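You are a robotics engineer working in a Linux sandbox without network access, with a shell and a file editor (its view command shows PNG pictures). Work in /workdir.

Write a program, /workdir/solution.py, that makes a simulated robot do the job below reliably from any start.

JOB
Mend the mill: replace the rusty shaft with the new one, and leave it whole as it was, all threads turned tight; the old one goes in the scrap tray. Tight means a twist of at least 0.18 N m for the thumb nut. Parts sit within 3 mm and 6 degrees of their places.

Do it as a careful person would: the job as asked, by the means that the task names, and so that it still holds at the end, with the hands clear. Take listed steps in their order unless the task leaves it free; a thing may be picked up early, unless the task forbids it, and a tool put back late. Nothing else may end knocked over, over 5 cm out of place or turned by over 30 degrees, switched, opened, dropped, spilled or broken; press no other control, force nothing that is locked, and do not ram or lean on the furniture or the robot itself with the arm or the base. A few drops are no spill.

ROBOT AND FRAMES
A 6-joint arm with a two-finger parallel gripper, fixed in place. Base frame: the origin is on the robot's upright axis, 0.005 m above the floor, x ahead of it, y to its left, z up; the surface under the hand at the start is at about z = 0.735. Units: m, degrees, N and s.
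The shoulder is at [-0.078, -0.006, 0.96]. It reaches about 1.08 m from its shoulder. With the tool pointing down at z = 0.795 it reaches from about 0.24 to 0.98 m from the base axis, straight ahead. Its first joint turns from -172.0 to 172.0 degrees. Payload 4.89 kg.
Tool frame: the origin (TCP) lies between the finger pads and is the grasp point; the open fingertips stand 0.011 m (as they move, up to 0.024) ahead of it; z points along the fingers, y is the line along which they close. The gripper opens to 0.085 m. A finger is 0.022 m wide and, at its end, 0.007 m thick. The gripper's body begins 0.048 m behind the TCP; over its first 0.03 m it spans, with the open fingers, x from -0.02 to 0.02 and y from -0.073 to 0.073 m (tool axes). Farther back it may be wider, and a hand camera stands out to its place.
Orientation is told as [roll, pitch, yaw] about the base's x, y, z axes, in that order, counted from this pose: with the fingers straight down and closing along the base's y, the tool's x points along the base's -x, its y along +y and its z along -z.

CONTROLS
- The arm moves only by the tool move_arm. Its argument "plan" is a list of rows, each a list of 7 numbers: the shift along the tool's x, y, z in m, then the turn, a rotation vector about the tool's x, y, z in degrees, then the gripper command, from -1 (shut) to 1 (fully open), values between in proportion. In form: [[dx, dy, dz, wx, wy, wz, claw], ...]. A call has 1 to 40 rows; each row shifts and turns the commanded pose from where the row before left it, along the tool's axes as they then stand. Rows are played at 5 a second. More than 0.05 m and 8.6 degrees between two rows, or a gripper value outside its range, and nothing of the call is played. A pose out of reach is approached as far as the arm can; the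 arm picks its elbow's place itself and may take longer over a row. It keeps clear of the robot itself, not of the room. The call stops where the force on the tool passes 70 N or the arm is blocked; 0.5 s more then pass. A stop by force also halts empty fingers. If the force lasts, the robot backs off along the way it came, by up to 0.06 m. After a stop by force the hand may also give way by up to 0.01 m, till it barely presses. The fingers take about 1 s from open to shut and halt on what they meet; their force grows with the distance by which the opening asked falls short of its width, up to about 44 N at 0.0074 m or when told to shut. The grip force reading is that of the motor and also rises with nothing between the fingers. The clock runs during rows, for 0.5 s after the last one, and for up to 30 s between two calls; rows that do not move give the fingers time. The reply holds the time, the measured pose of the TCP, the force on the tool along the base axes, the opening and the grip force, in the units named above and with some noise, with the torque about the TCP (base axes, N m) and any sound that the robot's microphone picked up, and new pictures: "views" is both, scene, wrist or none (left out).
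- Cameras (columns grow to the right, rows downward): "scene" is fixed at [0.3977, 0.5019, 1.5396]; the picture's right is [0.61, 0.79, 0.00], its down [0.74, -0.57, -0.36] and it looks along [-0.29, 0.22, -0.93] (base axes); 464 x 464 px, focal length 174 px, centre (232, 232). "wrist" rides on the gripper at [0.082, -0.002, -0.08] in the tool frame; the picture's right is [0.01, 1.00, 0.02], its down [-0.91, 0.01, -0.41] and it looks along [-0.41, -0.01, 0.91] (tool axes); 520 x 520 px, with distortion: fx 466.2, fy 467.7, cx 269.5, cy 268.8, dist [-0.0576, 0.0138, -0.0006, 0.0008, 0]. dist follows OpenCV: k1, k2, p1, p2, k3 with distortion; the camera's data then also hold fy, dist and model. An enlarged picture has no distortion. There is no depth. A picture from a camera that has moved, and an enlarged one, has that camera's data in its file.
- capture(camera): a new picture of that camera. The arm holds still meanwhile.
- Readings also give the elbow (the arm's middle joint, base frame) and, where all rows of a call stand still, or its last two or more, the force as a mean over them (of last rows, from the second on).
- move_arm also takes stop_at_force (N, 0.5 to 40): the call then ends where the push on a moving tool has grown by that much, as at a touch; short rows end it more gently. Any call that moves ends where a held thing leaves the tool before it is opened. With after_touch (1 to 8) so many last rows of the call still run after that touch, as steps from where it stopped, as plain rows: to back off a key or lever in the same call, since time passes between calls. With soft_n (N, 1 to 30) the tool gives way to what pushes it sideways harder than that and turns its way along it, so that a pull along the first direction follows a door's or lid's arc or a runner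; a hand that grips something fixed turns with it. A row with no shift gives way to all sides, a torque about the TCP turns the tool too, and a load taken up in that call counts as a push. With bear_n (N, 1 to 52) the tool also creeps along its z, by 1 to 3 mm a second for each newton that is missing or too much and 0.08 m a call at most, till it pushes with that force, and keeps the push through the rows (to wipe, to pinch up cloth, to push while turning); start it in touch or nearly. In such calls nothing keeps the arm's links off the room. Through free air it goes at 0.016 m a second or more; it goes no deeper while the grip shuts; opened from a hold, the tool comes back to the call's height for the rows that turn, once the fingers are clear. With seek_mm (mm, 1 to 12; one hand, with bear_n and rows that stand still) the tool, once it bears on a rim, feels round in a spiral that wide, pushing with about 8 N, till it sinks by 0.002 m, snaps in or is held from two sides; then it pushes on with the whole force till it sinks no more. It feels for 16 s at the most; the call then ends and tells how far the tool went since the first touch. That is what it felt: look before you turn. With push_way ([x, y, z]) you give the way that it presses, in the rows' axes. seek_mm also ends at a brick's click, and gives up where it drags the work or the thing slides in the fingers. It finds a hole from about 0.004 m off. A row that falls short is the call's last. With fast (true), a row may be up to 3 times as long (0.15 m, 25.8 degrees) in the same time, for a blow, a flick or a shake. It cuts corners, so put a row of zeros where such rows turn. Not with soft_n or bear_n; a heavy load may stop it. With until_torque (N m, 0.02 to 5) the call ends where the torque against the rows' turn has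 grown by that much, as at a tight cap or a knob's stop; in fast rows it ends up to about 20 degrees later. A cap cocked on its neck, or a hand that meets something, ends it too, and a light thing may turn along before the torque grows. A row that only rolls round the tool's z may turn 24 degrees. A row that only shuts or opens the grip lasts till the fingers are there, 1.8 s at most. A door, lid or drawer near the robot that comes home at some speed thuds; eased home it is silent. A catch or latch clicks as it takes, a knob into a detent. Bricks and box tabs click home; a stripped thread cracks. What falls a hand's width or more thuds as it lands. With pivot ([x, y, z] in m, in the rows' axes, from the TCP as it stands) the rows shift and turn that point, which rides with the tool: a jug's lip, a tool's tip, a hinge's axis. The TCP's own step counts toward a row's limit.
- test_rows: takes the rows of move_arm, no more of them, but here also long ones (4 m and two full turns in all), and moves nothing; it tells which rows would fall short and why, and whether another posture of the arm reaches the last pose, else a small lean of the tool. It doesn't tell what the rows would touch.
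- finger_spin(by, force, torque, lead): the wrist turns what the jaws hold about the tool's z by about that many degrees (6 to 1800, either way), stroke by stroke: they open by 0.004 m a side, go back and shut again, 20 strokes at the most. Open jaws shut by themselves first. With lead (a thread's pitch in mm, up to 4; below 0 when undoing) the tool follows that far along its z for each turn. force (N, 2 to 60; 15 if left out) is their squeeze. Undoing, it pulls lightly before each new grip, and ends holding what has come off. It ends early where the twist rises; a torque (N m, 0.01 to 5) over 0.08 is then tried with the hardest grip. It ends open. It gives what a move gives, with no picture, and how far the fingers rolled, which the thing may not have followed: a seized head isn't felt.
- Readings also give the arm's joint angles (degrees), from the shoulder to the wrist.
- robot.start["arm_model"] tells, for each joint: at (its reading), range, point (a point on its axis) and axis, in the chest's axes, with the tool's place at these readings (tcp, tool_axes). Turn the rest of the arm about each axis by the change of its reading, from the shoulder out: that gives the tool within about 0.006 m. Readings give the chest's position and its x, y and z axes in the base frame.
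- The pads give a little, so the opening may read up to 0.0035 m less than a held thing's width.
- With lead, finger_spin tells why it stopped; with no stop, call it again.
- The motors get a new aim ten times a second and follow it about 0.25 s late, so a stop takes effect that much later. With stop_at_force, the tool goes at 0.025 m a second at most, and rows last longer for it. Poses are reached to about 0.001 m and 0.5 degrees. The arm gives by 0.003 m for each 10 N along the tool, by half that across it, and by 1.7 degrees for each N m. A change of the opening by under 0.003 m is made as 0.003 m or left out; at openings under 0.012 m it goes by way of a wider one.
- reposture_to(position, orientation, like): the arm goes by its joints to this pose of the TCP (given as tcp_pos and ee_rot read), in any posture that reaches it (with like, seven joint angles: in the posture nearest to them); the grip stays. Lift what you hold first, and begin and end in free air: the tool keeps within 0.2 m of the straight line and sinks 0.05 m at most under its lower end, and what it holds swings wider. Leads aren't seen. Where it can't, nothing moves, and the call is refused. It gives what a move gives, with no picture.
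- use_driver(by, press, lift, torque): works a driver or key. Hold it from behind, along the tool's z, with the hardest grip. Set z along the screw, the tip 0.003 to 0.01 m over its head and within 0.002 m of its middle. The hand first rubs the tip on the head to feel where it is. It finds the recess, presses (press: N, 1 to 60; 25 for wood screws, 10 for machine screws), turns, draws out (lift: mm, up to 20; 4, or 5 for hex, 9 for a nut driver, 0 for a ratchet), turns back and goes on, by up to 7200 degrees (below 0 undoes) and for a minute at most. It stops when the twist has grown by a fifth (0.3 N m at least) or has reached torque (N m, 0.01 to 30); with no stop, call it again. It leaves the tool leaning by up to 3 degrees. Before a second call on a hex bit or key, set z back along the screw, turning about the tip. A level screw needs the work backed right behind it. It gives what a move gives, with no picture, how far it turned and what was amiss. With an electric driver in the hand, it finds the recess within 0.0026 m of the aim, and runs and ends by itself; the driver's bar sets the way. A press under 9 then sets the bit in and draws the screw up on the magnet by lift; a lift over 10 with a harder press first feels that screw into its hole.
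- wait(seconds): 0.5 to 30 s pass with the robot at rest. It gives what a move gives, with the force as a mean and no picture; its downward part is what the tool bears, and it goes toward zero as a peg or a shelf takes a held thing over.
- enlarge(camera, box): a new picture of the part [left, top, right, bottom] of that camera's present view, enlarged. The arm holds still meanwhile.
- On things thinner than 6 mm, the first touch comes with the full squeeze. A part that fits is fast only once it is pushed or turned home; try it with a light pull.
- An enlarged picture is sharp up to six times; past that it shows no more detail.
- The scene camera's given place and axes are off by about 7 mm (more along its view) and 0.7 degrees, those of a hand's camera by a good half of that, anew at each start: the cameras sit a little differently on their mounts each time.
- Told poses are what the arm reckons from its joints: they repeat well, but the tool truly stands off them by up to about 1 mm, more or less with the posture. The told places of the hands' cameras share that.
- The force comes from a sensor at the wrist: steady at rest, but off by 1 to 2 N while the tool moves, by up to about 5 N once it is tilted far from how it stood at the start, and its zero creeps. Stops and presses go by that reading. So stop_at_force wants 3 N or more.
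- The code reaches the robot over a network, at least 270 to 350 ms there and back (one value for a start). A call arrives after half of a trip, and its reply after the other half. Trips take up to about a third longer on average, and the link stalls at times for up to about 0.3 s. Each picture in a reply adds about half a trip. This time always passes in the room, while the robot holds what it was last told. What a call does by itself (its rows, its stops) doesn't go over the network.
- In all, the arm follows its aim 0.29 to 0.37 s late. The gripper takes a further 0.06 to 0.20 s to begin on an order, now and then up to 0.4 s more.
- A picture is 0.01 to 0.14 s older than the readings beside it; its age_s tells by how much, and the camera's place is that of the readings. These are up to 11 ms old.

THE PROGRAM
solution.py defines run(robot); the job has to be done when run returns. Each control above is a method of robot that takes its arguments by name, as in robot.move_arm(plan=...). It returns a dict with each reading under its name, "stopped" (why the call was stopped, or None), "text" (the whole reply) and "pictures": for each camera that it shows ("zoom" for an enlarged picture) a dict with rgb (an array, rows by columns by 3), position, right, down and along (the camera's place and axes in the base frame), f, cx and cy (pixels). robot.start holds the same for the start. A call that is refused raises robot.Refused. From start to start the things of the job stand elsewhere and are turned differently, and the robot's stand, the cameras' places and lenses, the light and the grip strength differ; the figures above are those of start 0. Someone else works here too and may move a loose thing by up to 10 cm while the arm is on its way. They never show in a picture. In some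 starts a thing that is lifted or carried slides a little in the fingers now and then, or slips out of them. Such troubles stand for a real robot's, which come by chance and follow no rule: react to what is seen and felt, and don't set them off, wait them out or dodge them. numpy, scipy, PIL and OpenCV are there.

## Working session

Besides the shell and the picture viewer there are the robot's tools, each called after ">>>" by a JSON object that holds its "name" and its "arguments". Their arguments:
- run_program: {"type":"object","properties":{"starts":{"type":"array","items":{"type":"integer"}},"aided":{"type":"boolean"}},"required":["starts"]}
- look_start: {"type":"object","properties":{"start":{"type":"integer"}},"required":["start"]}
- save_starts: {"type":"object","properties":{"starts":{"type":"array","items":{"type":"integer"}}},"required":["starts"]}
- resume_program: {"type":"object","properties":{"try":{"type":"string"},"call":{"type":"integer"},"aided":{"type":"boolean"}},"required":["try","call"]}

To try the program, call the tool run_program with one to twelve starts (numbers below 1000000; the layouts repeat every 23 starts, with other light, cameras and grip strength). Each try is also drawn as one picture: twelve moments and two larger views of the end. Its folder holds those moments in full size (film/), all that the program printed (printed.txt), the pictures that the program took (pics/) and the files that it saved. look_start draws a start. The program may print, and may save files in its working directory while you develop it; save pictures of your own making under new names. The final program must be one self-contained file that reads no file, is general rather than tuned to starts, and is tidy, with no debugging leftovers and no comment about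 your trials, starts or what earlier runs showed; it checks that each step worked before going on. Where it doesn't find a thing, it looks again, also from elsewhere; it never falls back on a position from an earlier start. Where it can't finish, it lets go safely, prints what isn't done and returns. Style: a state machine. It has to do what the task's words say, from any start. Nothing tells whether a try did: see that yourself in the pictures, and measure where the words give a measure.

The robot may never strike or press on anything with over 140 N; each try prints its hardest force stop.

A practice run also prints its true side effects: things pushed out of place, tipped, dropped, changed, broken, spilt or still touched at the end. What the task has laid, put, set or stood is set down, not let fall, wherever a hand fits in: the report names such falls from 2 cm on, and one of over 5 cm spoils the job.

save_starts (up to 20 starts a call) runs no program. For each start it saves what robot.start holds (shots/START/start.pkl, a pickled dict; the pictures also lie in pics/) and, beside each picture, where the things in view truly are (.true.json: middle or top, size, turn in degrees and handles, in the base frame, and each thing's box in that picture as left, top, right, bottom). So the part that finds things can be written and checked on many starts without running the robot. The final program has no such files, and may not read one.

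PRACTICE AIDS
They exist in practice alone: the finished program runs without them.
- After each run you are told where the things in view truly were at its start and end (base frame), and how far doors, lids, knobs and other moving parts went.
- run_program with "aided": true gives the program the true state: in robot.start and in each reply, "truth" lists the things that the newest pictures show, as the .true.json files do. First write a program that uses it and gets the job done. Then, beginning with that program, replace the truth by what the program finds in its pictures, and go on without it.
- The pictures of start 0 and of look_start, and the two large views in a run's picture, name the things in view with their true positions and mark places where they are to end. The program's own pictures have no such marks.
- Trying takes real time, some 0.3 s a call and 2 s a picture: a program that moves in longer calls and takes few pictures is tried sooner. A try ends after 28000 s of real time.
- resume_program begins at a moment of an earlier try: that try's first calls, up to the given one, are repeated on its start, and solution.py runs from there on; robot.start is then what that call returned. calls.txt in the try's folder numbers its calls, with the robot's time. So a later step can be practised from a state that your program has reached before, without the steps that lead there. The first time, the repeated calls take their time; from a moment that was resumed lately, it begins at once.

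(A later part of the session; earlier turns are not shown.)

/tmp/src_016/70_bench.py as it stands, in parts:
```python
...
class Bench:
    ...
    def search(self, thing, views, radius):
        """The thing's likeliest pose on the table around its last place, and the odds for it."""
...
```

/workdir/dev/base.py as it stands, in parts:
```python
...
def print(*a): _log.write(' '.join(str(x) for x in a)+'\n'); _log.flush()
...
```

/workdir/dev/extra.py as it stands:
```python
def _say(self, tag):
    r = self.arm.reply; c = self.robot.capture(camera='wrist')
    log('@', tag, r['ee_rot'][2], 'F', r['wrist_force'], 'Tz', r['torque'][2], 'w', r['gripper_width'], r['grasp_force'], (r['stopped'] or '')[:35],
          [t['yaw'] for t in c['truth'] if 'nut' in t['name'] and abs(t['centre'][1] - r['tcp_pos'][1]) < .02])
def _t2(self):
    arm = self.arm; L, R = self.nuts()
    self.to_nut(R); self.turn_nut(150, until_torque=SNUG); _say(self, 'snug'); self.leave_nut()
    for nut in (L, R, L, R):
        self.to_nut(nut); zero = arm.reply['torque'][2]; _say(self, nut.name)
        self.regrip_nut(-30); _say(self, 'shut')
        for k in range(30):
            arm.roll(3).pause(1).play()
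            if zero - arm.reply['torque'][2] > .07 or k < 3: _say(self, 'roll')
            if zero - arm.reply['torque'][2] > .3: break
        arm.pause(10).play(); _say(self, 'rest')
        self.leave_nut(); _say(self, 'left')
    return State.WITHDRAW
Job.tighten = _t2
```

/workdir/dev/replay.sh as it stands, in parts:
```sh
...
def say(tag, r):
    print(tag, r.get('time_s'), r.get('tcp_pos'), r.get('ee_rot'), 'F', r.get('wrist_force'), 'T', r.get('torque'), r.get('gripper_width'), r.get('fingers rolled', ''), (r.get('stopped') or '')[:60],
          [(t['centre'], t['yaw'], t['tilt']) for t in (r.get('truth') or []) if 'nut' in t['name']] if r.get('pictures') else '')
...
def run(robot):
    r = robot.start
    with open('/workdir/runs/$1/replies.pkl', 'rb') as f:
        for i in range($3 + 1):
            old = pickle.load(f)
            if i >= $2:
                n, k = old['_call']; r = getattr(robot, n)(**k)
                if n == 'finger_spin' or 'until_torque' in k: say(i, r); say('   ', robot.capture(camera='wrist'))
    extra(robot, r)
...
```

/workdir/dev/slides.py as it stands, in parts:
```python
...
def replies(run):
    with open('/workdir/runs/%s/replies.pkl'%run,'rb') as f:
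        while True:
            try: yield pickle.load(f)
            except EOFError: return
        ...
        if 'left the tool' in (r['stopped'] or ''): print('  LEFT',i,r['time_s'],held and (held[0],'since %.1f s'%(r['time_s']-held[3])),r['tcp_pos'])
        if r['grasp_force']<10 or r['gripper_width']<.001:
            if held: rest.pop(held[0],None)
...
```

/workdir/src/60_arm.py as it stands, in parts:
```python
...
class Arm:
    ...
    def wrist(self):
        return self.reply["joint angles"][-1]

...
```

```bash
cd /workdir && cat dev/calls.py; python3 dev/calls.py 036_start4601 267 443 | cut -c1-220
```

```text
# calls.py RUN first last
import sys; sys.dont_write_bytecode=True
a=sys.argv[1:]; sys.argv=['x']; exec(open('/workdir/dev/slides.py').read())
for i,r in enumerate(replies(a[0])):
    if int(a[1])<=i<=int(a[2]):
        n,k=r['_call']; print(i,r.get('time_s'),n[:6],len(k.get('plan',[])),{x:y for x,y in k.items() if x not in('plan','views')},r.get('tcp_pos'),r.get('ee_rot'),'F',r.get('wrist_force'),'T',r.get('torque'),r.get('gripper_width'),(r.get('stopped') or '')[:50])
267 918.1 move_a 10 {} [0.6847, 0.1824, 0.9251] [0.1, -0.1, -3.7] F [-0.7, 0.1, -0.2] T [0.0, -0.1, 0.03] 0.0353 
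268 919.9 move_a 4 {'stop_at_force': 5.0} [0.6846, 0.1823, 0.9095] [0.0, -0.1, -3.7] F [-0.7, 0.5, -0.2] T [-0.06, -0.12, 0.04] 0.0353 
269 923.2 move_a 8 {} [0.6847, 0.1824, 0.9097] [0.0, -0.2, 79.4] F [-0.3, 0.8, 0.2] T [-0.12, -0.08, 0.03] 0.0245 
270 925.1 move_a 7 {'until_torque': 0.11} [0.6848, 0.1822, 0.9095] [0.1, -0.2, 12.2] F [-0.6, 0.1, 0.3] T [-0.12, -0.02, -0.09] 0.0245 stopped in row 4: the torque grew by the amount as
271 None captur 0 {'camera': 'wrist'} None None F None T None None 
272 927.8 move_a 4 {} [0.6847, 0.182, 0.9295] [0.1, -0.3, 5.1] F [-0.8, 0.7, -0.8] T [-0.11, -0.12, 0.01] 0.0353 
273 931.2 move_a 12 {} [0.6916, 0.2958, 0.9252] [0.0, 0.1, -3.1] F [-0.6, 0.3, -0.6] T [-0.03, -0.08, 0.05] 0.0353 
274 932.8 move_a 3 {} [0.6926, 0.2956, 0.9244] [0.0, 0.1, -4.2] F [-0.6, 0.7, -0.4] T [-0.08, -0.1, 0.03] 0.0353 
275 934.6 move_a 4 {'stop_at_force': 5.0} [0.6923, 0.2955, 0.9094] [0.0, 0.1, -4.2] F [-0.6, 0.7, -0.8] T [-0.08, -0.1, 0.05] 0.0353 
276 None captur 0 {'camera': 'wrist'} None None F None T None None 
277 938.2 move_a 7 {} [0.6921, 0.2956, 0.9094] [0.0, 0.0, 44.3] F [-1.6, 1.5, -0.1] T [-0.05, -0.1, 0.07] 0.0252 
278 None captur 0 {'camera': 'wrist'} None None F None T None None 
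279 940.1 move_a 2 {} [0.6921, 0.2956, 0.9094] [0.0, 0.0, 41.2] F [-0.8, 0.8, -0.6] T [-0.08, -0.12, 0.07] 0.0252 
280 None captur 0 {'camera': 'wrist'} None None F None T None None 
281 942.0 move_a 2 {} [0.6921, 0.2956, 0.9094] [0.0, 0.0, 38.1] F [-0.5, 0.6, -0.4] T [-0.08, -0.11, 0.08] 0.0252 
282 None captur 0 {'camera': 'wrist'} None None F None T None None 
283 943.9 move_a 2 {} [0.6922, 0.2956, 0.9094] [0.0, 0.0, 35.3] F [-1.3, 0.2, 0.4] T [-0.06, -0.08, 0.08] 0.0252 
284 None captur 0 {'camera': 'wrist'} None None F None T None None 
285 945.8 move_a 2 {} [0.6922, 0.2956, 0.9094] [0.0, 0.0, 32.2] F [-1.2, 0.5, 0.2] T [-0.15, -0.12, 0.08] 0.0252 
286 947.2 move_a 2 {} [0.6922, 0.2956, 0.9094] [0.0, 0.0, 29.2] F [-0.7, 0.6, 0.1] T [0.05, -0.01, 0.08] 0.0252 
287 948.6 move_a 2 {} [0.6922, 0.2955, 0.9094] [0.1, 0.0, 26.2] F [-1.6, 0.0, 0.4] T [-0.24, -0.25, 0.12] 0.0252 
288 950.0 move_a 2 {} [0.6922, 0.2955, 0.9094] [0.2, 0.0, 23.2] F [-1.2, -0.6, -0.7] T [-0.16, -0.25, 0.1] 0.0252 
289 951.4 move_a 2 {} [0.6922, 0.2954, 0.9093] [0.3, 0.0, 20.3] F [-0.2, 0.7, -0.3] T [-0.32, -0.16, 0.13] 0.0252 
290 952.8 move_a 2 {} [0.6922, 0.2954, 0.9093] [0.3, -0.1, 17.2] F [-0.7, -0.4, -0.4] T [0.23, -0.09, 0.09] 0.0252 
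291 954.2 move_a 2 {} [0.6922, 0.2954, 0.9092] [0.2, 0.1, 14.3] F [-0.9, 0.4, -0.6] T [-0.01, -0.13, 0.17] 0.0252 
292 955.6 move_a 2 {} [0.6921, 0.2955, 0.9092] [0.0, -0.1, 11.4] F [-0.4, 1.5, -0.2] T [0.0, -0.16, 0.21] 0.0252 
293 957.0 move_a 2 {} [0.6921, 0.2955, 0.9091] [0.0, -0.1, 8.4] F [-0.4, 0.5, -0.2] T [-0.35, -0.09, 0.15] 0.0252 
294 958.5 move_a 2 {} [0.6921, 0.2954, 0.9091] [0.0, -0.1, 5.5] F [0.1, 1.2, -0.2] T [-0.35, -0.15, 0.21] 0.0252 
295 959.9 move_a 2 {} [0.6921, 0.2954, 0.909] [0.0, 0.0, 2.6] F [-0.6, 0.2, -0.5] T [-0.32, -0.1, 0.18] 0.0252 
296 961.3 move_a 2 {} [0.6922, 0.2954, 0.909] [0.0, 0.0, -0.3] F [-0.6, 0.6, -0.2] T [0.17, -0.16, 0.28] 0.0252 
297 962.7 move_a 2 {} [0.6922, 0.2954, 0.9089] [0.1, 0.0, -3.3] F [-1.3, -0.6, 0.3] T [0.0, -0.03, 0.25] 0.0252 
298 964.0 move_a 2 {} [0.6921, 0.2954, 0.9089] [0.1, 0.0, -6.1] F [-0.4, 0.3, 0.0] T [-0.23, -0.06, 0.34] 0.0252 
299 965.5 move_a 2 {} [0.6921, 0.2954, 0.9089] [0.1, 0.0, -9.1] F [-0.1, 0.8, -0.4] T [-0.21, -0.12, 0.32] 0.0252 
300 968.0 move_a 2 {} [0.692, 0.2954, 0.9089] [0.2, 0.1, -12.6] F [-2.0, -0.1, -0.3] T [0.09, -0.12, 0.06] 0.0252 
301 969.4 move_a 2 {} [0.692, 0.2953, 0.909] [0.2, 0.1, -15.4] F [-0.5, 0.5, -0.4] T [-0.27, -0.09, 0.19] 0.0252 
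302 971.0 move_a 2 {} [0.6921, 0.2953, 0.9091] [0.2, 0.1, -18.4] F [-0.5, -0.1, -0.2] T [-0.12, -0.06, 0.19] 0.0252 
303 972.4 move_a 2 {} [0.6921, 0.2953, 0.9091] [0.2, 0.2, -21.4] F [-0.9, 0.5, -0.1] T [-0.1, -0.14, 0.14] 0.0248 
304 973.8 move_a 2 {} [0.6921, 0.2953, 0.9092] [0.2, -0.1, -24.8] F [-0.3, 0.9, -0.5] T [-0.13, -0.17, 0.02] 0.0248 
305 975.2 move_a 2 {} [0.6921, 0.2953, 0.9093] [0.2, -0.1, -27.6] F [-1.1, 0.3, -0.5] T [-0.05, -0.14, 0.21] 0.0245 
306 976.6 move_a 2 {} [0.6921, 0.2953, 0.9093] [0.1, -0.1, -30.2] F [-0.7, 0.3, -0.5] T [-0.17, 0.0, 0.34] 0.0245 
307 978.0 move_a 2 {} [0.6921, 0.2953, 0.9094] [0.1, 0.0, -33.2] F [-2.1, 0.0, -0.6] T [-0.06, -0.07, 0.41] 0.0245 
308 979.4 move_a 2 {} [0.6921, 0.2952, 0.9094] [0.1, 0.0, -36.2] F [-0.1, 0.6, -0.4] T [-0.02, -0.27, 0.48] 0.0245 
309 980.8 move_a 2 {} [0.6921, 0.2952, 0.9094] [0.1, 0.0, -39.1] F [-2.0, 0.2, -0.3] T [-0.18, 0.04, 0.47] 0.0245 
310 982.2 move_a 2 {} [0.6921, 0.2952, 0.9095] [0.1, 0.0, -42.0] F [0.3, 0.4, -0.5] T [-0.16, 0.03, 0.54] 0.0248 
311 983.6 move_a 2 {} [0.6921, 0.2952, 0.9095] [0.1, 0.1, -45.0] F [-0.3, 0.4, -0.2] T [0.02, -0.3, 0.51] 0.0248 
312 986.6 move_a 10 {} [0.6921, 0.2952, 0.9097] [0.1, 0.1, -45.5] F [-0.4, 0.7, -0.3] T [0.03, -0.43, 0.23] 0.0248 
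313 None captur 0 {'camera': 'wrist'} None None F None T None None 
314 989.7 move_a 6 {} [0.6925, 0.2952, 0.9307] [0.1, -0.1, 13.4] F [-0.8, 0.4, -0.7] T [-0.05, -0.14, 0.02] 0.0349 
315 None captur 0 {'camera': 'wrist'} None None F None T None None 
316 994.3 move_a 11 {} [0.6841, 0.182, 0.9245] [-0.2, -0.1, -3.9] F [-0.6, 0.9, -0.4] T [-0.11, -0.09, 0.04] 0.0349 
317 996.1 move_a 4 {'stop_at_force': 5.0} [0.6842, 0.1819, 0.9097] [-0.2, -0.1, -3.9] F [-0.7, 0.8, -0.2] T [-0.09, -0.12, 0.04] 0.0349 
318 None captur 0 {'camera': 'wrist'} None None F None T None None 
319 999.6 move_a 6 {} [0.6841, 0.182, 0.9098] [-0.2, -0.2, 34.2] F [-0.5, 0.7, 0.3] T [0.08, 0.06, -0.02] 0.0252 
320 None captur 0 {'camera': 'wrist'} None None F None T None None 
321 1001.5 move_a 2 {} [0.6841, 0.182, 0.9098] [-0.2, -0.1, 31.8] F [-0.2, -0.1, -0.3] T [-0.04, -0.05, 0.3] 0.0252 
322 None captur 0 {'camera': 'wrist'} None None F None T None None 
323 1003.3 move_a 2 {} [0.6841, 0.182, 0.9097] [-0.1, -0.1, 28.9] F [-0.7, 0.1, 0.0] T [0.07, -0.11, 0.34] 0.0252 
324 None captur 0 {'camera': 'wrist'} None None F None T None None 
325 1005.2 move_a 2 {} [0.6841, 0.182, 0.9097] [0.0, -0.1, 25.7] F [-0.7, -0.3, -0.2] T [0.06, -0.08, 0.22] 0.0252 
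326 None captur 0 {'camera': 'wrist'} None None F None T None None 
327 1007.1 move_a 2 {} [0.6841, 0.182, 0.9096] [0.1, -0.1, 22.7] F [-0.4, -0.1, 0.0] T [0.0, -0.08, 0.2] 0.0252 
328 1008.5 move_a 2 {} [0.6841, 0.1821, 0.9096] [0.1, -0.1, 19.7] F [-0.4, 0.0, 0.0] T [-0.08, -0.14, 0.17] 0.0252 
329 1009.9 move_a 2 {} [0.6841, 0.1821, 0.9096] [0.1, 0.0, 16.6] F [-1.2, 0.3, -0.2] T [0.13, -0.1, 0.06] 0.0248 
330 1011.4 move_a 2 {} [0.6841, 0.1821, 0.9096] [0.2, 0.0, 13.1] F [-1.0, 0.9, -0.4] T [0.06, -0.09, 0.04] 0.0245 
331 1012.8 move_a 2 {} [0.6841, 0.1822, 0.9096] [0.2, 0.0, 10.9] F [-0.2, 0.4, -0.6] T [0.0, -0.15, 0.22] 0.0245 
332 1014.2 move_a 2 {} [0.6841, 0.1822, 0.9095] [0.2, 0.0, 8.1] F [-1.0, -0.5, 0.0] T [0.08, -0.16, 0.43] 0.0245 
333 1015.6 move_a 2 {} [0.6841, 0.1822, 0.9095] [0.2, 0.0, 4.9] F [-1.6, 0.1, 0.0] T [0.15, -0.25, 0.39] 0.0245 
334 1017.0 move_a 2 {} [0.6841, 0.1822, 0.9095] [0.2, 0.0, 1.9] F [-1.2, 0.3, 0.3] T [0.0, -0.12, 0.45] 0.0245 
335 1018.4 move_a 2 {} [0.6841, 0.1823, 0.9095] [0.2, 0.0, -0.9] F [-1.6, -0.2, 0.3] T [0.01, -0.12, 0.44] 0.0245 
336 1019.8 move_a 2 {} [0.6841, 0.1823, 0.9095] [0.2, 0.0, -3.8] F [0.1, 0.6, -0.3] T [-0.18, -0.13, 0.62] 0.0248 
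337 1021.2 move_a 2 {} [0.6846, 0.1824, 0.9094] [-0.1, 0.2, -7.0] F [-3.2, 1.7, -0.4] T [0.2, -0.15, 0.4] 0.0248 
338 1022.6 move_a 2 {} [0.6847, 0.1825, 0.9092] [-0.1, 0.1, -10.1] F [-0.9, 0.1, 0.5] T [0.0, -0.07, 0.39] 0.0252 
339 1024.0 move_a 2 {} [0.6846, 0.1825, 0.9092] [-0.1, 0.2, -13.3] F [-0.4, 0.9, -0.4] T [-0.07, -0.15, 0.45] 0.0252 
340 1025.4 move_a 2 {} [0.6846, 0.1825, 0.9092] [0.0, 0.1, -16.2] F [-1.8, 0.2, -0.2] T [0.06, -0.24, 0.34] 0.0252 
341 1026.8 move_a 2 {} [0.6846, 0.1824, 0.9092] [0.0, 0.1, -19.2] F [-0.4, 0.1, -0.3] T [-0.12, -0.08, 0.33] 0.0252 
342 1028.2 move_a 2 {} [0.6846, 0.1825, 0.9091] [0.0, 0.2, -22.1] F [-1.3, -0.1, 0.4] T [0.04, -0.12, 0.22] 0.0252 
343 1030.5 move_a 2 {} [0.6845, 0.1825, 0.9092] [0.1, 0.2, -25.7] F [-0.5, 0.9, -0.3] T [-0.24, -0.12, 0.13] 0.0252 
344 1031.9 move_a 2 {} [0.6846, 0.1824, 0.9093] [0.1, 0.2, -28.5] F [-0.6, 0.4, -0.8] T [-0.09, -0.1, 0.19] 0.0252 
345 1033.3 move_a 2 {} [0.6846, 0.1824, 0.9093] [0.1, 0.1, -31.7] F [-0.5, 0.5, -0.4] T [-0.13, -0.07, 0.12] 0.0248 
346 1034.7 move_a 2 {} [0.6846, 0.1824, 0.9094] [0.1, 0.2, -34.5] F [-0.7, 0.4, -0.7] T [-0.13, -0.09, 0.07] 0.0245 
347 1036.0 move_a 2 {} [0.6847, 0.1824, 0.9095] [0.1, 0.2, -37.3] F [-1.4, 0.3, -0.6] T [-0.04, -0.14, 0.25] 0.0245 
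348 1037.5 move_a 2 {} [0.6846, 0.1824, 0.9095] [0.2, 0.0, -40.0] F [-0.7, 0.1, -0.9] T [-0.12, 0.02, 0.41] 0.0245 
349 1038.8 move_a 2 {} [0.6846, 0.1824, 0.9096] [0.2, -0.1, -42.9] F [0.2, 0.2, -0.4] T [-0.11, -0.1, 0.59] 0.0248 
350 1040.2 move_a 2 {} [0.6846, 0.1824, 0.9097] [0.1, -0.1, -45.9] F [-2.6, -0.1, -0.5] T [-0.03, -0.12, 0.42] 0.0248 
351 1041.6 move_a 2 {} [0.6846, 0.1825, 0.9097] [0.1, -0.1, -48.9] F [-1.8, 0.4, -0.5] T [-0.17, 0.06, 0.36] 0.0252 
352 1043.0 move_a 2 {} [0.6845, 0.1823, 0.9097] [0.1, 0.0, -52.0] F [-1.9, 0.0, -0.4] T [-0.1, 0.05, 0.33] 0.0252 
353 1044.4 move_a 2 {} [0.6845, 0.1823, 0.9098] [0.2, 0.0, -55.2] F [-0.1, 0.5, -0.5] T [-0.15, 0.04, 0.33] 0.0252 
354 1047.4 move_a 10 {} [0.6845, 0.1823, 0.9099] [0.2, 0.0, -55.6] F [0.4, 0.9, -0.6] T [-0.14, -0.21, 0.15] 0.0252 
355 None captur 0 {'camera': 'wrist'} None None F None T None None 
356 1050.5 move_a 6 {} [0.6847, 0.1817, 0.9307] [-0.3, -0.1, 4.2] F [-0.7, 0.3, -0.4] T [-0.05, -0.13, 0.02] 0.0353 
357 None captur 0 {'camera': 'wrist'} None None F None T None None 
358 1055.2 move_a 11 {} [0.6923, 0.2954, 0.9244] [0.0, -0.1, -4.1] F [-0.8, 0.5, -0.2] T [-0.06, -0.12, 0.03] 0.0353 
359 1057.0 move_a 4 {'stop_at_force': 5.0} [0.6921, 0.2953, 0.9096] [0.0, -0.1, -4.1] F [-0.5, 0.5, -0.4] T [-0.06, -0.08, 0.01] 0.0353 
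360 None captur 0 {'camera': 'wrist'} None None F None T None None 
361 1060.7 move_a 7 {} [0.6919, 0.2954, 0.9096] [0.0, -0.1, 43.9] F [-1.2, 1.1, 0.1] T [0.1, 0.13, 0.04] 0.0252 
362 None captur 0 {'camera': 'wrist'} None None F None T None None 
363 1062.7 move_a 2 {} [0.6919, 0.2954, 0.9095] [0.0, -0.1, 41.1] F [-0.6, 0.8, -0.4] T [-0.1, -0.12, 0.18] 0.0252 
364 None captur 0 {'camera': 'wrist'} None None F None T None None 
365 1064.5 move_a 2 {} [0.6919, 0.2954, 0.9095] [0.1, -0.2, 38.2] F [-1.1, 0.6, -0.1] T [0.02, -0.11, 0.1] 0.0248 
366 None captur 0 {'camera': 'wrist'} None None F None T None None 
367 1066.4 move_a 2 {} [0.6919, 0.2954, 0.9095] [0.1, -0.2, 35.3] F [-0.5, 0.9, -0.1] T [-0.05, -0.08, 0.09] 0.0245 
368 None captur 0 {'camera': 'wrist'} None None F None T None None 
369 1068.3 move_a 2 {} [0.6919, 0.2954, 0.9095] [0.1, -0.2, 32.5] F [-1.2, 0.4, 0.1] T [-0.1, -0.12, 0.32] 0.0241 
370 1069.7 move_a 2 {} [0.6919, 0.2954, 0.9095] [0.1, -0.2, 29.7] F [-0.2, 0.6, -0.7] T [-0.01, -0.05, 0.51] 0.0245 
371 1071.2 move_a 2 {} [0.692, 0.2954, 0.9095] [0.2, -0.2, 26.8] F [-0.6, 0.1, -0.4] T [-0.28, -0.17, 0.54] 0.0248 
372 1072.5 move_a 2 {} [0.6919, 0.2954, 0.9094] [0.1, -0.1, 23.7] F [-1.1, 0.2, 0.0] T [-0.25, -0.23, 0.46] 0.0248 
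373 1073.9 move_a 2 {} [0.6919, 0.2954, 0.9094] [0.2, -0.1, 20.7] F [-0.8, 0.8, -0.3] T [-0.26, -0.17, 0.44] 0.0252 
374 1075.3 move_a 2 {} [0.6919, 0.2953, 0.9093] [0.2, -0.1, 17.5] F [-0.9, 0.9, -0.3] T [-0.02, -0.17, 0.45] 0.0252 
375 1076.7 move_a 2 {} [0.6918, 0.2954, 0.9093] [0.1, 0.0, 14.6] F [-0.4, 0.1, -0.4] T [0.06, -0.06, 0.36] 0.0252 
376 1078.3 move_a 2 {} [0.6918, 0.2954, 0.9092] [0.2, 0.0, 11.5] F [-0.8, 0.1, -0.6] T [0.01, -0.12, 0.34] 0.0252 
377 1079.7 move_a 2 {} [0.6918, 0.2954, 0.9092] [0.2, 0.0, 8.3] F [-0.9, 0.1, -0.6] T [-0.01, -0.15, 0.3] 0.0252 
378 1081.1 move_a 2 {} [0.6918, 0.2954, 0.9092] [0.2, 0.0, 5.5] F [-0.7, 0.1, -0.1] T [0.1, -0.1, 0.18] 0.0252 
379 1082.5 move_a 2 {} [0.6917, 0.2954, 0.9092] [0.2, 0.0, 2.2] F [-1.0, 1.3, -0.3] T [-0.07, -0.15, 0.16] 0.0252 
380 1084.0 move_a 2 {} [0.6917, 0.2954, 0.9092] [0.2, 0.0, -1.1] F [-1.0, -0.1, -0.6] T [0.07, -0.14, 0.07] 0.0248 
381 1085.4 move_a 2 {} [0.6916, 0.2954, 0.9091] [0.1, 0.0, -3.9] F [-0.8, 0.9, -0.4] T [-0.09, -0.09, 0.09] 0.0245 
382 1086.8 move_a 2 {} [0.6916, 0.2954, 0.9091] [0.2, 0.0, -6.7] F [-0.6, 0.6, 0.0] T [-0.13, 0.0, 0.24] 0.0241 
383 1088.2 move_a 2 {} [0.6916, 0.2954, 0.9091] [0.2, 0.0, -9.2] F [-0.3, 0.4, 0.0] T [-0.2, 0.0, 0.42] 0.0245 
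384 1089.6 move_a 2 {} [0.6917, 0.2955, 0.9092] [0.2, 0.0, -12.1] F [0.0, 0.4, -0.4] T [-0.25, 0.04, 0.55] 0.0248 
385 1091.0 move_a 2 {} [0.6922, 0.2954, 0.9092] [0.2, 0.1, -15.3] F [-2.0, 0.0, 0.3] T [0.0, -0.12, 0.34] 0.0248 
386 1092.4 move_a 2 {} [0.6922, 0.2954, 0.9091] [0.2, 0.0, -18.3] F [-0.2, 0.6, -0.4] T [0.01, -0.21, 0.48] 0.0252 
387 1093.8 move_a 2 {} [0.6921, 0.2955, 0.9091] [0.1, 0.1, -21.4] F [-0.7, 0.8, -0.5] T [-0.21, 0.0, 0.38] 0.0252 
388 1096.1 move_a 2 {} [0.692, 0.2955, 0.9091] [0.1, 0.1, -24.8] F [-1.9, -0.3, -0.5] T [0.15, -0.08, 0.15] 0.0252 
389 1097.5 move_a 2 {} [0.6921, 0.2955, 0.9092] [0.1, 0.1, -27.4] F [-0.5, 0.3, -0.4] T [0.05, -0.23, 0.32] 0.0252 
390 1099.0 move_a 2 {} [0.6921, 0.2955, 0.9093] [0.1, 0.2, -30.4] F [-0.2, 0.4, -0.7] T [-0.07, -0.15, 0.28] 0.0252 
391 1100.3 move_a 2 {} [0.6921, 0.2955, 0.9093] [0.1, 0.2, -33.7] F [-0.4, 0.3, -0.6] T [-0.01, -0.19, 0.21] 0.0252 
392 1101.7 move_a 2 {} [0.6921, 0.2955, 0.9094] [0.1, 0.1, -36.9] F [-0.6, 0.1, -0.8] T [0.01, -0.1, 0.16] 0.0252 
393 1103.2 move_a 2 {} [0.6921, 0.2955, 0.9095] [0.1, 0.1, -40.0] F [-0.1, 0.5, -0.9] T [-0.04, -0.15, 0.08] 0.0248 
394 1104.6 move_a 2 {} [0.6921, 0.2955, 0.9096] [0.1, 0.1, -42.8] F [-0.9, 0.0, -0.5] T [-0.01, -0.14, 0.1] 0.0245 
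395 1106.0 move_a 2 {} [0.6921, 0.2955, 0.9096] [0.1, 0.1, -45.6] F [0.1, 0.5, -0.7] T [-0.11, -0.08, 0.28] 0.0241 
396 1109.0 move_a 10 {} [0.6921, 0.2955, 0.9097] [0.1, 0.1, -45.9] F [0.1, 0.6, -0.6] T [-0.21, 0.08, 0.05] 0.0241 
397 None captur 0 {'camera': 'wrist'} None None F None T None None 
398 1111.9 move_a 6 {} [0.6923, 0.2956, 0.9305] [0.2, -0.1, 13.8] F [-0.7, 0.6, -0.6] T [-0.07, -0.13, 0.0] 0.0353 
399 None captur 0 {'camera': 'wrist'} None None F None T None None 
400 1116.5 move_a 11 {} [0.6844, 0.1819, 0.9245] [-0.2, 0.0, -4.0] F [-0.5, 0.4, -0.4] T [-0.03, -0.1, 0.02] 0.0353 
401 1118.3 move_a 4 {'stop_at_force': 5.0} [0.6842, 0.1819, 0.9093] [-0.2, 0.0, -4.0] F [-0.6, 0.2, -0.3] T [-0.01, -0.1, 0.02] 0.0353 
402 None captur 0 {'camera': 'wrist'} None None F None T None None 
403 1121.8 move_a 6 {} [0.6842, 0.182, 0.9094] [-0.2, -0.1, 34.3] F [-1.8, 0.7, -0.4] T [-0.08, -0.31, -0.04] 0.0245 
404 None captur 0 {'camera': 'wrist'} None None F None T None None 
405 1123.7 move_a 2 {} [0.6841, 0.182, 0.9094] [-0.1, -0.1, 31.8] F [-0.7, 0.2, -0.5] T [-0.06, -0.08, 0.28] 0.0241 
406 None captur 0 {'camera': 'wrist'} None None F None T None None 
407 1125.5 move_a 2 {} [0.6842, 0.182, 0.9094] [-0.1, -0.1, 29.1] F [-1.0, 0.2, -0.5] T [-0.24, -0.19, 0.37] 0.0245 
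408 None captur 0 {'camera': 'wrist'} None None F None T None None 
409 1127.4 move_a 2 {} [0.6842, 0.182, 0.9094] [0.0, -0.1, 26.4] F [-0.9, 0.5, -0.2] T [-0.28, -0.18, 0.56] 0.0248 
410 None captur 0 {'camera': 'wrist'} None None F None T None None 
411 1129.3 move_a 2 {} [0.6842, 0.182, 0.9093] [0.0, -0.1, 23.3] F [-0.5, 0.6, -0.7] T [0.14, -0.09, 0.48] 0.0248 
412 1130.7 move_a 2 {} [0.6842, 0.182, 0.9093] [0.1, -0.1, 20.2] F [-0.7, -0.8, -0.1] T [0.02, -0.08, 0.4] 0.0252 
413 1132.1 move_a 2 {} [0.6842, 0.182, 0.9092] [0.1, -0.1, 17.0] F [-0.8, 0.5, -0.5] T [0.02, -0.17, 0.44] 0.0252 
414 1133.5 move_a 2 {} [0.6842, 0.182, 0.9092] [0.2, -0.1, 13.9] F [-0.7, 0.6, -0.2] T [-0.05, -0.15, 0.38] 0.0252 
415 1134.9 move_a 2 {} [0.6841, 0.1822, 0.9091] [-0.1, 0.1, 11.0] F [-1.3, 0.0, -0.1] T [0.1, -0.12, 0.27] 0.0252 
416 1136.3 move_a 2 {} [0.6841, 0.1821, 0.9091] [0.0, 0.1, 7.8] F [-1.1, -0.3, -0.1] T [0.15, -0.15, 0.22] 0.0252 
417 1137.7 move_a 2 {} [0.6841, 0.1822, 0.9091] [0.1, 0.1, 5.0] F [-0.6, 0.7, -0.5] T [-0.18, -0.16, 0.21] 0.0252 
418 1139.1 move_a 2 {} [0.684, 0.1822, 0.909] [0.1, -0.1, 1.6] F [-1.0, 0.3, -0.5] T [-0.04, -0.18, 0.17] 0.0252 
419 1140.5 move_a 2 {} [0.684, 0.1822, 0.909] [0.1, -0.1, -1.6] F [-0.7, -0.1, -0.1] T [0.07, -0.08, 0.08] 0.0248 
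420 1142.8 move_a 2 {} [0.6839, 0.1822, 0.9091] [0.2, 0.0, -4.8] F [-0.9, 0.6, -0.3] T [-0.29, -0.14, -0.07] 0.0245 
421 None captur 0 {'camera': 'wrist'} None None F None T None None 
422 1144.7 move_a 2 {} [0.684, 0.1823, 0.9092] [0.2, 0.0, -7.0] F [-1.2, 0.2, -0.4] T [-0.05, -0.22, 0.26] 0.0245 
423 1146.1 move_a 2 {} [0.6841, 0.1823, 0.9092] [0.2, 0.0, -9.9] F [-1.6, -0.1, -0.4] T [0.0, -0.12, 0.42] 0.0245 
424 1147.5 move_a 2 {} [0.6841, 0.1823, 0.9093] [0.2, 0.1, -12.8] F [-1.3, -0.3, -0.5] T [0.15, -0.24, 0.51] 0.0248 
425 1148.9 move_a 2 {} [0.6841, 0.1823, 0.9093] [0.2, 0.1, -15.8] F [-0.8, 0.1, -0.3] T [0.1, -0.25, 0.44] 0.0248 
426 1150.4 move_a 2 {} [0.6842, 0.1823, 0.9094] [0.2, 0.1, -18.8] F [-0.2, 0.0, -0.2] T [-0.14, -0.11, 0.46] 0.0252 
427 1151.8 move_a 2 {} [0.6841, 0.1824, 0.9093] [-0.1, 0.1, -22.0] F [-1.0, 0.5, -0.2] T [-0.11, -0.06, 0.36] 0.0252 
428 1153.2 move_a 2 {} [0.6842, 0.1824, 0.9094] [-0.1, 0.1, -25.1] F [-1.6, -0.2, -0.7] T [0.1, -0.23, 0.36] 0.0252 
429 1154.6 move_a 2 {} [0.6841, 0.1824, 0.9094] [0.0, -0.3, -28.1] F [-0.9, 0.4, -0.5] T [-0.06, -0.17, 0.34] 0.0252 
430 1156.0 move_a 2 {} [0.6841, 0.1824, 0.9095] [0.0, -0.3, -31.1] F [-1.2, -0.5, -0.5] T [-0.02, -0.09, 0.23] 0.0252 
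431 1157.4 move_a 2 {} [0.6842, 0.1824, 0.9096] [0.0, -0.2, -34.2] F [-1.0, 0.3, -0.3] T [-0.08, -0.14, 0.23] 0.0252 
432 1158.8 move_a 2 {} [0.6842, 0.1824, 0.9097] [0.0, -0.2, -37.2] F [-0.9, 0.1, -0.4] T [0.05, -0.17, 0.15] 0.0252 
433 1160.2 move_a 2 {} [0.6843, 0.1824, 0.9097] [0.0, -0.2, -40.4] F [-0.5, 0.3, -0.7] T [-0.14, -0.07, 0.03] 0.0248 
434 1161.6 move_a 2 {} [0.6843, 0.1824, 0.9098] [0.0, -0.1, -43.5] F [-1.3, 0.2, -0.4] T [0.04, -0.2, 0.09] 0.0245 
435 1163.0 move_a 2 {} [0.6844, 0.1826, 0.9101] [0.0, -0.1, -46.2] F [-1.9, -0.1, -0.7] T [0.09, -0.26, 0.26] 0.0241 
436 1165.3 move_a 2 {} [0.6845, 0.1825, 0.9101] [0.1, -0.1, -49.1] F [0.2, 0.3, -0.7] T [0.03, -0.36, 0.34] 0.0245 
437 1166.8 move_a 2 {} [0.6845, 0.1825, 0.91] [0.1, -0.1, -51.9] F [0.2, 0.5, 0.7] T [-0.13, -0.12, 0.56] 0.0248 
438 1168.2 move_a 2 {} [0.6844, 0.1827, 0.91] [0.1, 0.0, -55.0] F [-1.0, 0.9, 0.8] T [-0.1, 0.09, 0.42] 0.0248 
439 1171.2 move_a 10 {} [0.6844, 0.1827, 0.9099] [0.0, 0.0, -55.4] F [0.5, 1.4, -0.3] T [-0.09, -0.18, 0.21] 0.0248 
440 None captur 0 {'camera': 'wrist'} None None F None T None None 
441 1174.0 move_a 6 {} [0.6843, 0.1817, 0.9294] [0.2, -0.3, 4.1] F [-0.8, 0.5, -0.8] T [-0.05, -0.14, -0.01] 0.0349 
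442 None captur 0 {'camera': 'wrist'} None None F None T None None 
443 1177.3 move_a 9 {} [0.6841, 0.1826, 1.0649] [0.1, -0.2, 4.0] F [-0.9, 0.4, -0.7] T [-0.05, -0.14, -0.02] 0.0349 
```

```bash
cd /workdir && cat runs/036_start4601/log.txt | tail -60; ls runs/036_start4601; ls runs | tail -20; cat dev/sum.sh; cat dev/build.sh
```

```text
TIGHTEN right nut t 911.8 call 266
   stop: stopped in row 4: the torque grew by the amount asked; the commanded pose is now the measu [0.6848, 0.1822, 0.9095] [-0.6, 0.1, 0.3]
@ snug 12.2 F [-0.6, 0.1, 0.3] Tz -0.09 w 0.0245 44.2 stopped in row 4: the torque grew b [-61.0]
   trim [-0.9 -0.1 0.4] [0.0 -0.1 0.7]
@ left nut -4.2 F [-0.6, 0.7, -0.8] Tz 0.05 w 0.0353 0  [57.0]
@ shut 44.3 F [-1.6, 1.5, -0.1] Tz 0.07 w 0.0252 44.1  [57.0]
@ roll 41.2 F [-0.8, 0.8, -0.6] Tz 0.07 w 0.0252 43.6  [54.0]
@ roll 38.1 F [-0.5, 0.6, -0.4] Tz 0.08 w 0.0252 44  [51.0]
@ roll 35.3 F [-1.3, 0.2, 0.4] Tz 0.08 w 0.0252 44.2  [48.0]
@ rest -45.5 F [-0.4, 0.7, -0.3] Tz 0.23 w 0.0248 43.6  [-4.0]
@ left 13.4 F [-0.8, 0.4, -0.7] Tz 0.02 w 0.0349 0.1  [-4.0]
@ right nut -3.9 F [-0.7, 0.8, -0.2] Tz 0.04 w 0.0349 0.1  [-61.0]
@ shut 34.2 F [-0.5, 0.7, 0.3] Tz -0.02 w 0.0252 43.9  [-61.0]
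@ roll 31.8 F [-0.2, -0.1, -0.3] Tz 0.3 w 0.0252 44.2  [-61.0]
@ roll 28.9 F [-0.7, 0.1, 0.0] Tz 0.34 w 0.0252 44.1  [-62.0]
@ roll 25.7 F [-0.7, -0.3, -0.2] Tz 0.22 w 0.0252 43.2  [-62.0]
@ rest -55.6 F [0.4, 0.9, -0.6] Tz 0.15 w 0.0252 43.5  [-77.0]
@ left 4.2 F [-0.7, 0.3, -0.4] Tz 0.02 w 0.0353 0.1  [-77.0]
@ left nut -4.1 F [-0.5, 0.5, -0.4] Tz 0.01 w 0.0353 0  [-4.0]
@ shut 43.9 F [-1.2, 1.1, 0.1] Tz 0.04 w 0.0252 44  [-4.0]
@ roll 41.1 F [-0.6, 0.8, -0.4] Tz 0.18 w 0.0252 43.7  [-4.0]
@ roll 38.2 F [-1.1, 0.6, -0.1] Tz 0.1 w 0.0248 44.3  [-4.0]
@ roll 35.3 F [-0.5, 0.9, -0.1] Tz 0.09 w 0.0245 44  [-4.0]
@ rest -45.9 F [0.1, 0.6, -0.6] Tz 0.05 w 0.0241 43.9  [-10.0]
@ left 13.8 F [-0.7, 0.6, -0.6] Tz 0 w 0.0353 0.1  [-10.0]
@ right nut -4 F [-0.6, 0.2, -0.3] Tz 0.02 w 0.0353 0.1  [-77.0]
@ shut 34.3 F [-1.8, 0.7, -0.4] Tz -0.04 w 0.0245 43.3  [-77.0]
@ roll 31.8 F [-0.7, 0.2, -0.5] Tz 0.28 w 0.0241 43.7  [-77.0]
@ roll 29.1 F [-1.0, 0.2, -0.5] Tz 0.37 w 0.0245 44.1  [-77.0]
@ roll 26.4 F [-0.9, 0.5, -0.2] Tz 0.56 w 0.0248 43.7  [-78.0]
@ roll -4.8 F [-0.9, 0.6, -0.3] Tz -0.07 w 0.0245 44.3  [-80.0]
@ rest -55.4 F [0.5, 1.4, -0.3] Tz 0.21 w 0.0248 43.9  [-84.0]
@ left 4.1 F [-0.8, 0.5, -0.8] Tz -0.01 w 0.0349 0.1  [-84.0]
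WITHDRAW right nut t 1174 call 442
calls.txt
ck
film
film.png
log.txt
pics
printed.txt
replies.pkl
solution.py
030_start119
030_start123
030_start126
031_start11504
031_start13805
031_start16106
031_start18407
031_start20708
031_start2300
031_start23009
031_start25310
031_start27611
031_start4601
031_start6902
031_start9203
032_start4601
033_start4601
034_start4601
035_start4601
036_start4601
#!/bin/sh
# sum.sh RUNPREFIX: notable log lines
for d in /workdir/runs/$1*; do echo "== $(basename $d)"; awk '/^[A-Z]/{st=$0} /TROUBLE|CAUGHT|SLID|FALLEN|SOUND|stop:|search/{ if (st!=last) {print "  [" st "]"; last=st}; print }' $d/log.txt | grep -v 'wooden block' | sed '1,2d' | cut -c1-${2:-150}; done
#!/bin/sh
# build.sh [final | resume RUN CALL]: concatenate src into solution.py (with or without the logging lines)
cd /workdir
if [ "$1" = final ]; then cat src/*.py | grep -v '#DEV' > solution.py
else (cat src/*.py; cat dev/devtools.py; [ "$1" = resume ] && echo "RESUME = ('$2', $3)"; [ -f dev/extra.py ] && cat dev/extra.py) > solution.py; fi
python3 -c "import ast;ast.parse(open('/workdir/solution.py').read())" && wc -l solution.py
```

```bash
cd /workdir; echo; cat > /tmp/g.py <<'E'
import sys; sys.dont_write_bytecode=True
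sys.argv=['x']; exec(open('/workdir/dev/slides.py').read())
import glob,os
for d in sorted(glob.glob('/workdir/runs/03[01]_*')):
    rs=replies(os.path.basename(d))
    g=max(r.get('grasp_force') or 0 for r in rs)
    out=[]
    for i,r in enumerate(rs):
        n,k=r['_call']
        if k.get('until_torque') and r.get('stopped'):
            rows=k['plan']; import re
            row=int(re.search(r'row (\d+)',r['stopped']).group(1))
            out.append((i,row,rows[0][5],round(r['joint angles'][-1]-rs[i-1]['joint angles'][-1]),r['torque'][2]))
    print(os.path.basename(d),g,out,[ (r['fingers rolled'],(r['stopped'] or '')[:12]) for r in rs if r['_call'][0]=='finger_spin'])
E
python3 /tmp/g.py
```

```text
030_start104 45.7 [] []
030_start105 41.7 [] []
030_start106 38.7 [] []
030_start107 40.7 [] []
030_start108 42.6 [] []
030_start109 44.5 [] []
030_start110 40.5 [] []
030_start111 41.7 [] []
030_start117 40.5 [] []
030_start119 44.8 [] []
030_start123 32.5 [] []
030_start126 37.7 [] []
031_start11504 44.5 [] []
031_start13805 38.5 [] []
031_start16106 44.5 [] []
031_start18407 40.5 [] []
031_start20708 32.7 [] []
031_start2300 42.7 [] []
031_start23009 32.4 [] []
031_start25310 34.9 [] []
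031_start27611 45.7 [] []
031_start4601 44.4 [] []
031_start6902 37.6 [] []
031_start9203 44.5 [] []
```

```bash
cd /workdir && cat dev/slides.py | head -30; sed -i 's/rs=replies(os.path.basename(d))/rs=list(replies(os.path.basename(d)))/' /tmp/g.py; python3 /tmp/g.py
```

```text
# slides.py RUN...: true slides of held things (tool frame) and moves of resting things
exec(open('/workdir/dev/lib.py').read())
def replies(run):
    with open('/workdir/runs/%s/replies.pkl'%run,'rb') as f:
        while True:
            try: yield pickle.load(f)
            except EOFError: return
if __name__=='__main__':
  for run in [g.split('/')[-1] for a in sys.argv[1:] for g in sorted(glob.glob('/workdir/runs/'+a))]:
    print('==',run); held=None; rest={}
    for i,r in enumerate(replies(run)):
        if 'tcp_pos' not in r: continue
        if r.get('heard'): print('  heard',r['heard'],i,r['time_s'])
        if 'left the tool' in (r['stopped'] or ''): print('  LEFT',i,r['time_s'],held and (held[0],'since %.1f s'%(r['time_s']-held[3])),r['tcp_pos'])
        if r['grasp_force']<10 or r['gripper_width']<.001:
            if held: rest.pop(held[0],None)
            held=None
        if not r['pictures']: continue
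        P=tool_pose(r); T=[t for t in r.get('truth') or [] if 'centre' in t]
        if r['grasp_force']>10 and T and r['gripper_width']>.001:
            tip=apply(P,[0,0,.015]); w=r['gripper_width']
            c=[t for t in T if t['name']==held[0]] if held else [t for t in T if 'hopper' in t['name']] if w<.007 else [t for t in T if 'shaft' in t['name']] if w<.013 else [t for t in T if 'shaft' not in t['name'] and 'hopper' not in t['name']]
            def mid(t): return np.array(t['centre'])-('crank' in t['name'])*(apply(turn(z=t['yaw']),[.038,0,.015]))
            if c:
                t=min(c,key=lambda t:np.linalg.norm(mid(t)-tip)); p=apply(inv(P),t['centre'])*1000
                tl=t['tilt']-(0 if not held else tilt(P@held[4]))
                if held and (np.linalg.norm(p-held[1])>2.2 or abs(tl-held[2])>3.5): print('  slide',i,r['time_s'],t['name'],(p-held[1]).round(1),'tilt',round(tl),'since %.1f s'%(r['time_s']-held[3]))
                held=(t['name'],p,tl,held[3] if held else r['time_s'],held[4] if held else inv(P))
        for t in T:
            if held and t['name']==held[0] or 'nut' in t['name']: continueTraceback (most recent call last):
  File "/tmp/g.py", line 9, in <module>
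    n,k=r['_call']
    ^^^
TypeError: cannot unpack non-iterable NoneType object
```

```bash
cd /workdir && sed -i 's/rs=list(replies(os.path.basename(d)))/rs=list(replies(os.path.basename(d))); rs[0]["_call"]=("s",{})/' /tmp/g.py; python3 /tmp/g.py
```

```text
030_start104 45.7 [(355, 5, 23.33, 64, -0.19)] [(36.0, 'the twist at'), (27.0, 'the twist at'), (1.0, 'the twist at'), (0.0, 'the twist at')]
030_start105 41.7 [(321, 4, 23.33, 46, -0.26)] [(100.0, ''), (0.0, 'the twist at'), (0.0, 'the twist at'), (1.0, 'the twist at'), (16.0, 'the twist at')]
030_start106 38.7 [(292, 6, 23.33, 110, -0.17)] [(61.0, 'the twist at'), (26.0, 'the twist at'), (0.0, 'the twist at'), (27.0, 'the twist at')]
030_start107 40.7 [(296, 5, 23.33, 65, -0.15)] [(30.0, 'the twist at'), (0.0, 'the twist at'), (9.0, 'the twist at'), (21.0, 'the twist at')]
030_start108 42.6 [(307, 6, 23.33, 121, -0.27)] [(51.0, 'the twist at'), (7.0, 'the twist at'), (0.0, 'the twist at'), (7.0, 'the twist at')]
030_start109 44.5 [(326, 6, 23.33, 131, -0.18)] [(37.0, 'the twist at'), (9.0, 'the twist at'), (9.0, 'the twist at'), (9.0, 'the twist at')]
030_start110 40.5 [(342, 4, 23.33, 58, -0.12)] [(100.0, ''), (9.0, 'the twist at'), (26.0, 'the twist at'), (9.0, 'the twist at'), (9.0, 'the twist at')]
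030_start111 41.7 [(306, 5, 23.33, 70, -0.03)] [(8.0, 'the twist at'), (29.0, 'the twist at'), (20.0, 'the twist at'), (8.0, 'the twist at')]
030_start117 40.5 [(303, 6, 23.33, 101, -0.02)] [(19.0, 'the twist at'), (39.0, 'the twist at'), (0.0, 'the twist at'), (9.0, 'the twist at')]
030_start119 44.8 [(334, 6, 23.33, 139, -0.03)] [(100.0, ''), (0.0, 'the twist at'), (100.0, ''), (0.0, 'the twist at'), (12.0, 'the twist at'), (1.0, 'the twist at'), (0.0, 'the twist at')]
030_start123 32.5 [(325, 5, 23.33, 84, -0.09)] [(61.0, 'the twist at'), (9.0, 'the twist at'), (20.0, 'the twist at'), (1.0, 'the twist at')]
030_start126 37.7 [(283, 6, 23.33, 123, -0.11)] [(100.0, ''), (8.0, 'the twist at'), (37.0, 'the twist at'), (8.0, 'the twist at'), (7.0, 'the twist at')]
031_start11504 44.5 [(338, 6, 23.33, 130, -0.14)] [(38.0, 'the twist at'), (0.0, 'the twist at'), (19.0, 'the twist at'), (0.0, 'the twist at')]
031_start13805 38.5 [(326, 6, 23.33, 138, -0.1)] [(0.0, 'the twist at'), (19.0, 'the twist at'), (0.0, 'the twist at'), (29.0, 'the twist at')]
031_start16106 44.5 [(320, 3, 23.33, 14, -0.14)] [(100.0, ''), (8.0, 'the twist at'), (11.0, 'the twist at'), (8.0, 'the twist at'), (8.0, 'the twist at')]
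031_start18407 40.5 [(338, 6, 23.33, 86, -0.3)] [(40.0, 'the twist at'), (9.0, 'the twist at'), (20.0, 'the twist at'), (9.0, 'the twist at')]
031_start20708 32.7 [(297, 4, 23.33, 51, -0.14)] [(46.0, 'the twist at'), (1.0, 'the twist at'), (16.0, 'the twist at'), (1.0, 'the twist at')]
031_start2300 42.7 [(295, 5, 23.33, 96, -0.09)] [(30.0, 'the twist at'), (40.0, 'the twist at'), (0.0, 'the twist at'), (0.0, 'the twist at')]
031_start23009 32.4 [(319, 6, 23.33, 111, -0.04)] [(100.0, ''), (29.0, 'the twist at'), (0.0, 'the twist at'), (0.0, 'the twist at'), (1.0, 'the twist at')]
031_start25310 34.9 [(355, 6, 23.33, 99, -0.06)] [(100.0, ''), (19.0, 'the twist at'), (100.0, ''), (20.0, 'the twist at'), (41.0, 'the twist at'), (20.0, 'the twist at'), (8.0, 'the twist at')]
031_start27611 45.7 [(285, 6, 23.33, 119, -0.09)] [(100.0, ''), (1.0, 'the twist at'), (39.0, 'the twist at'), (7.0, 'the twist at'), (37.0, 'the twist at')]
031_start4601 44.4 [(274, 6, 21.48, 72, -0.07)] [(51.0, 'the twist at'), (0.0, 'the twist at'), (18.0, 'the twist at'), (0.0, 'the twist at')]
031_start6902 37.6 [(312, 9, 23.88, 209, -0.15)] [(100.0, ''), (54.0, 'the twist at'), (36.0, 'the twist at'), (27.0, 'the twist at'), (7.0, 'the twist at')]
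031_start9203 44.5 [(326, 2, 23.33, 1, -0.22)] [(9.0, 'the twist at'), (0.0, 'the twist at'), (0.0, 'the twist at'), (0.0, 'the twist at')]
```

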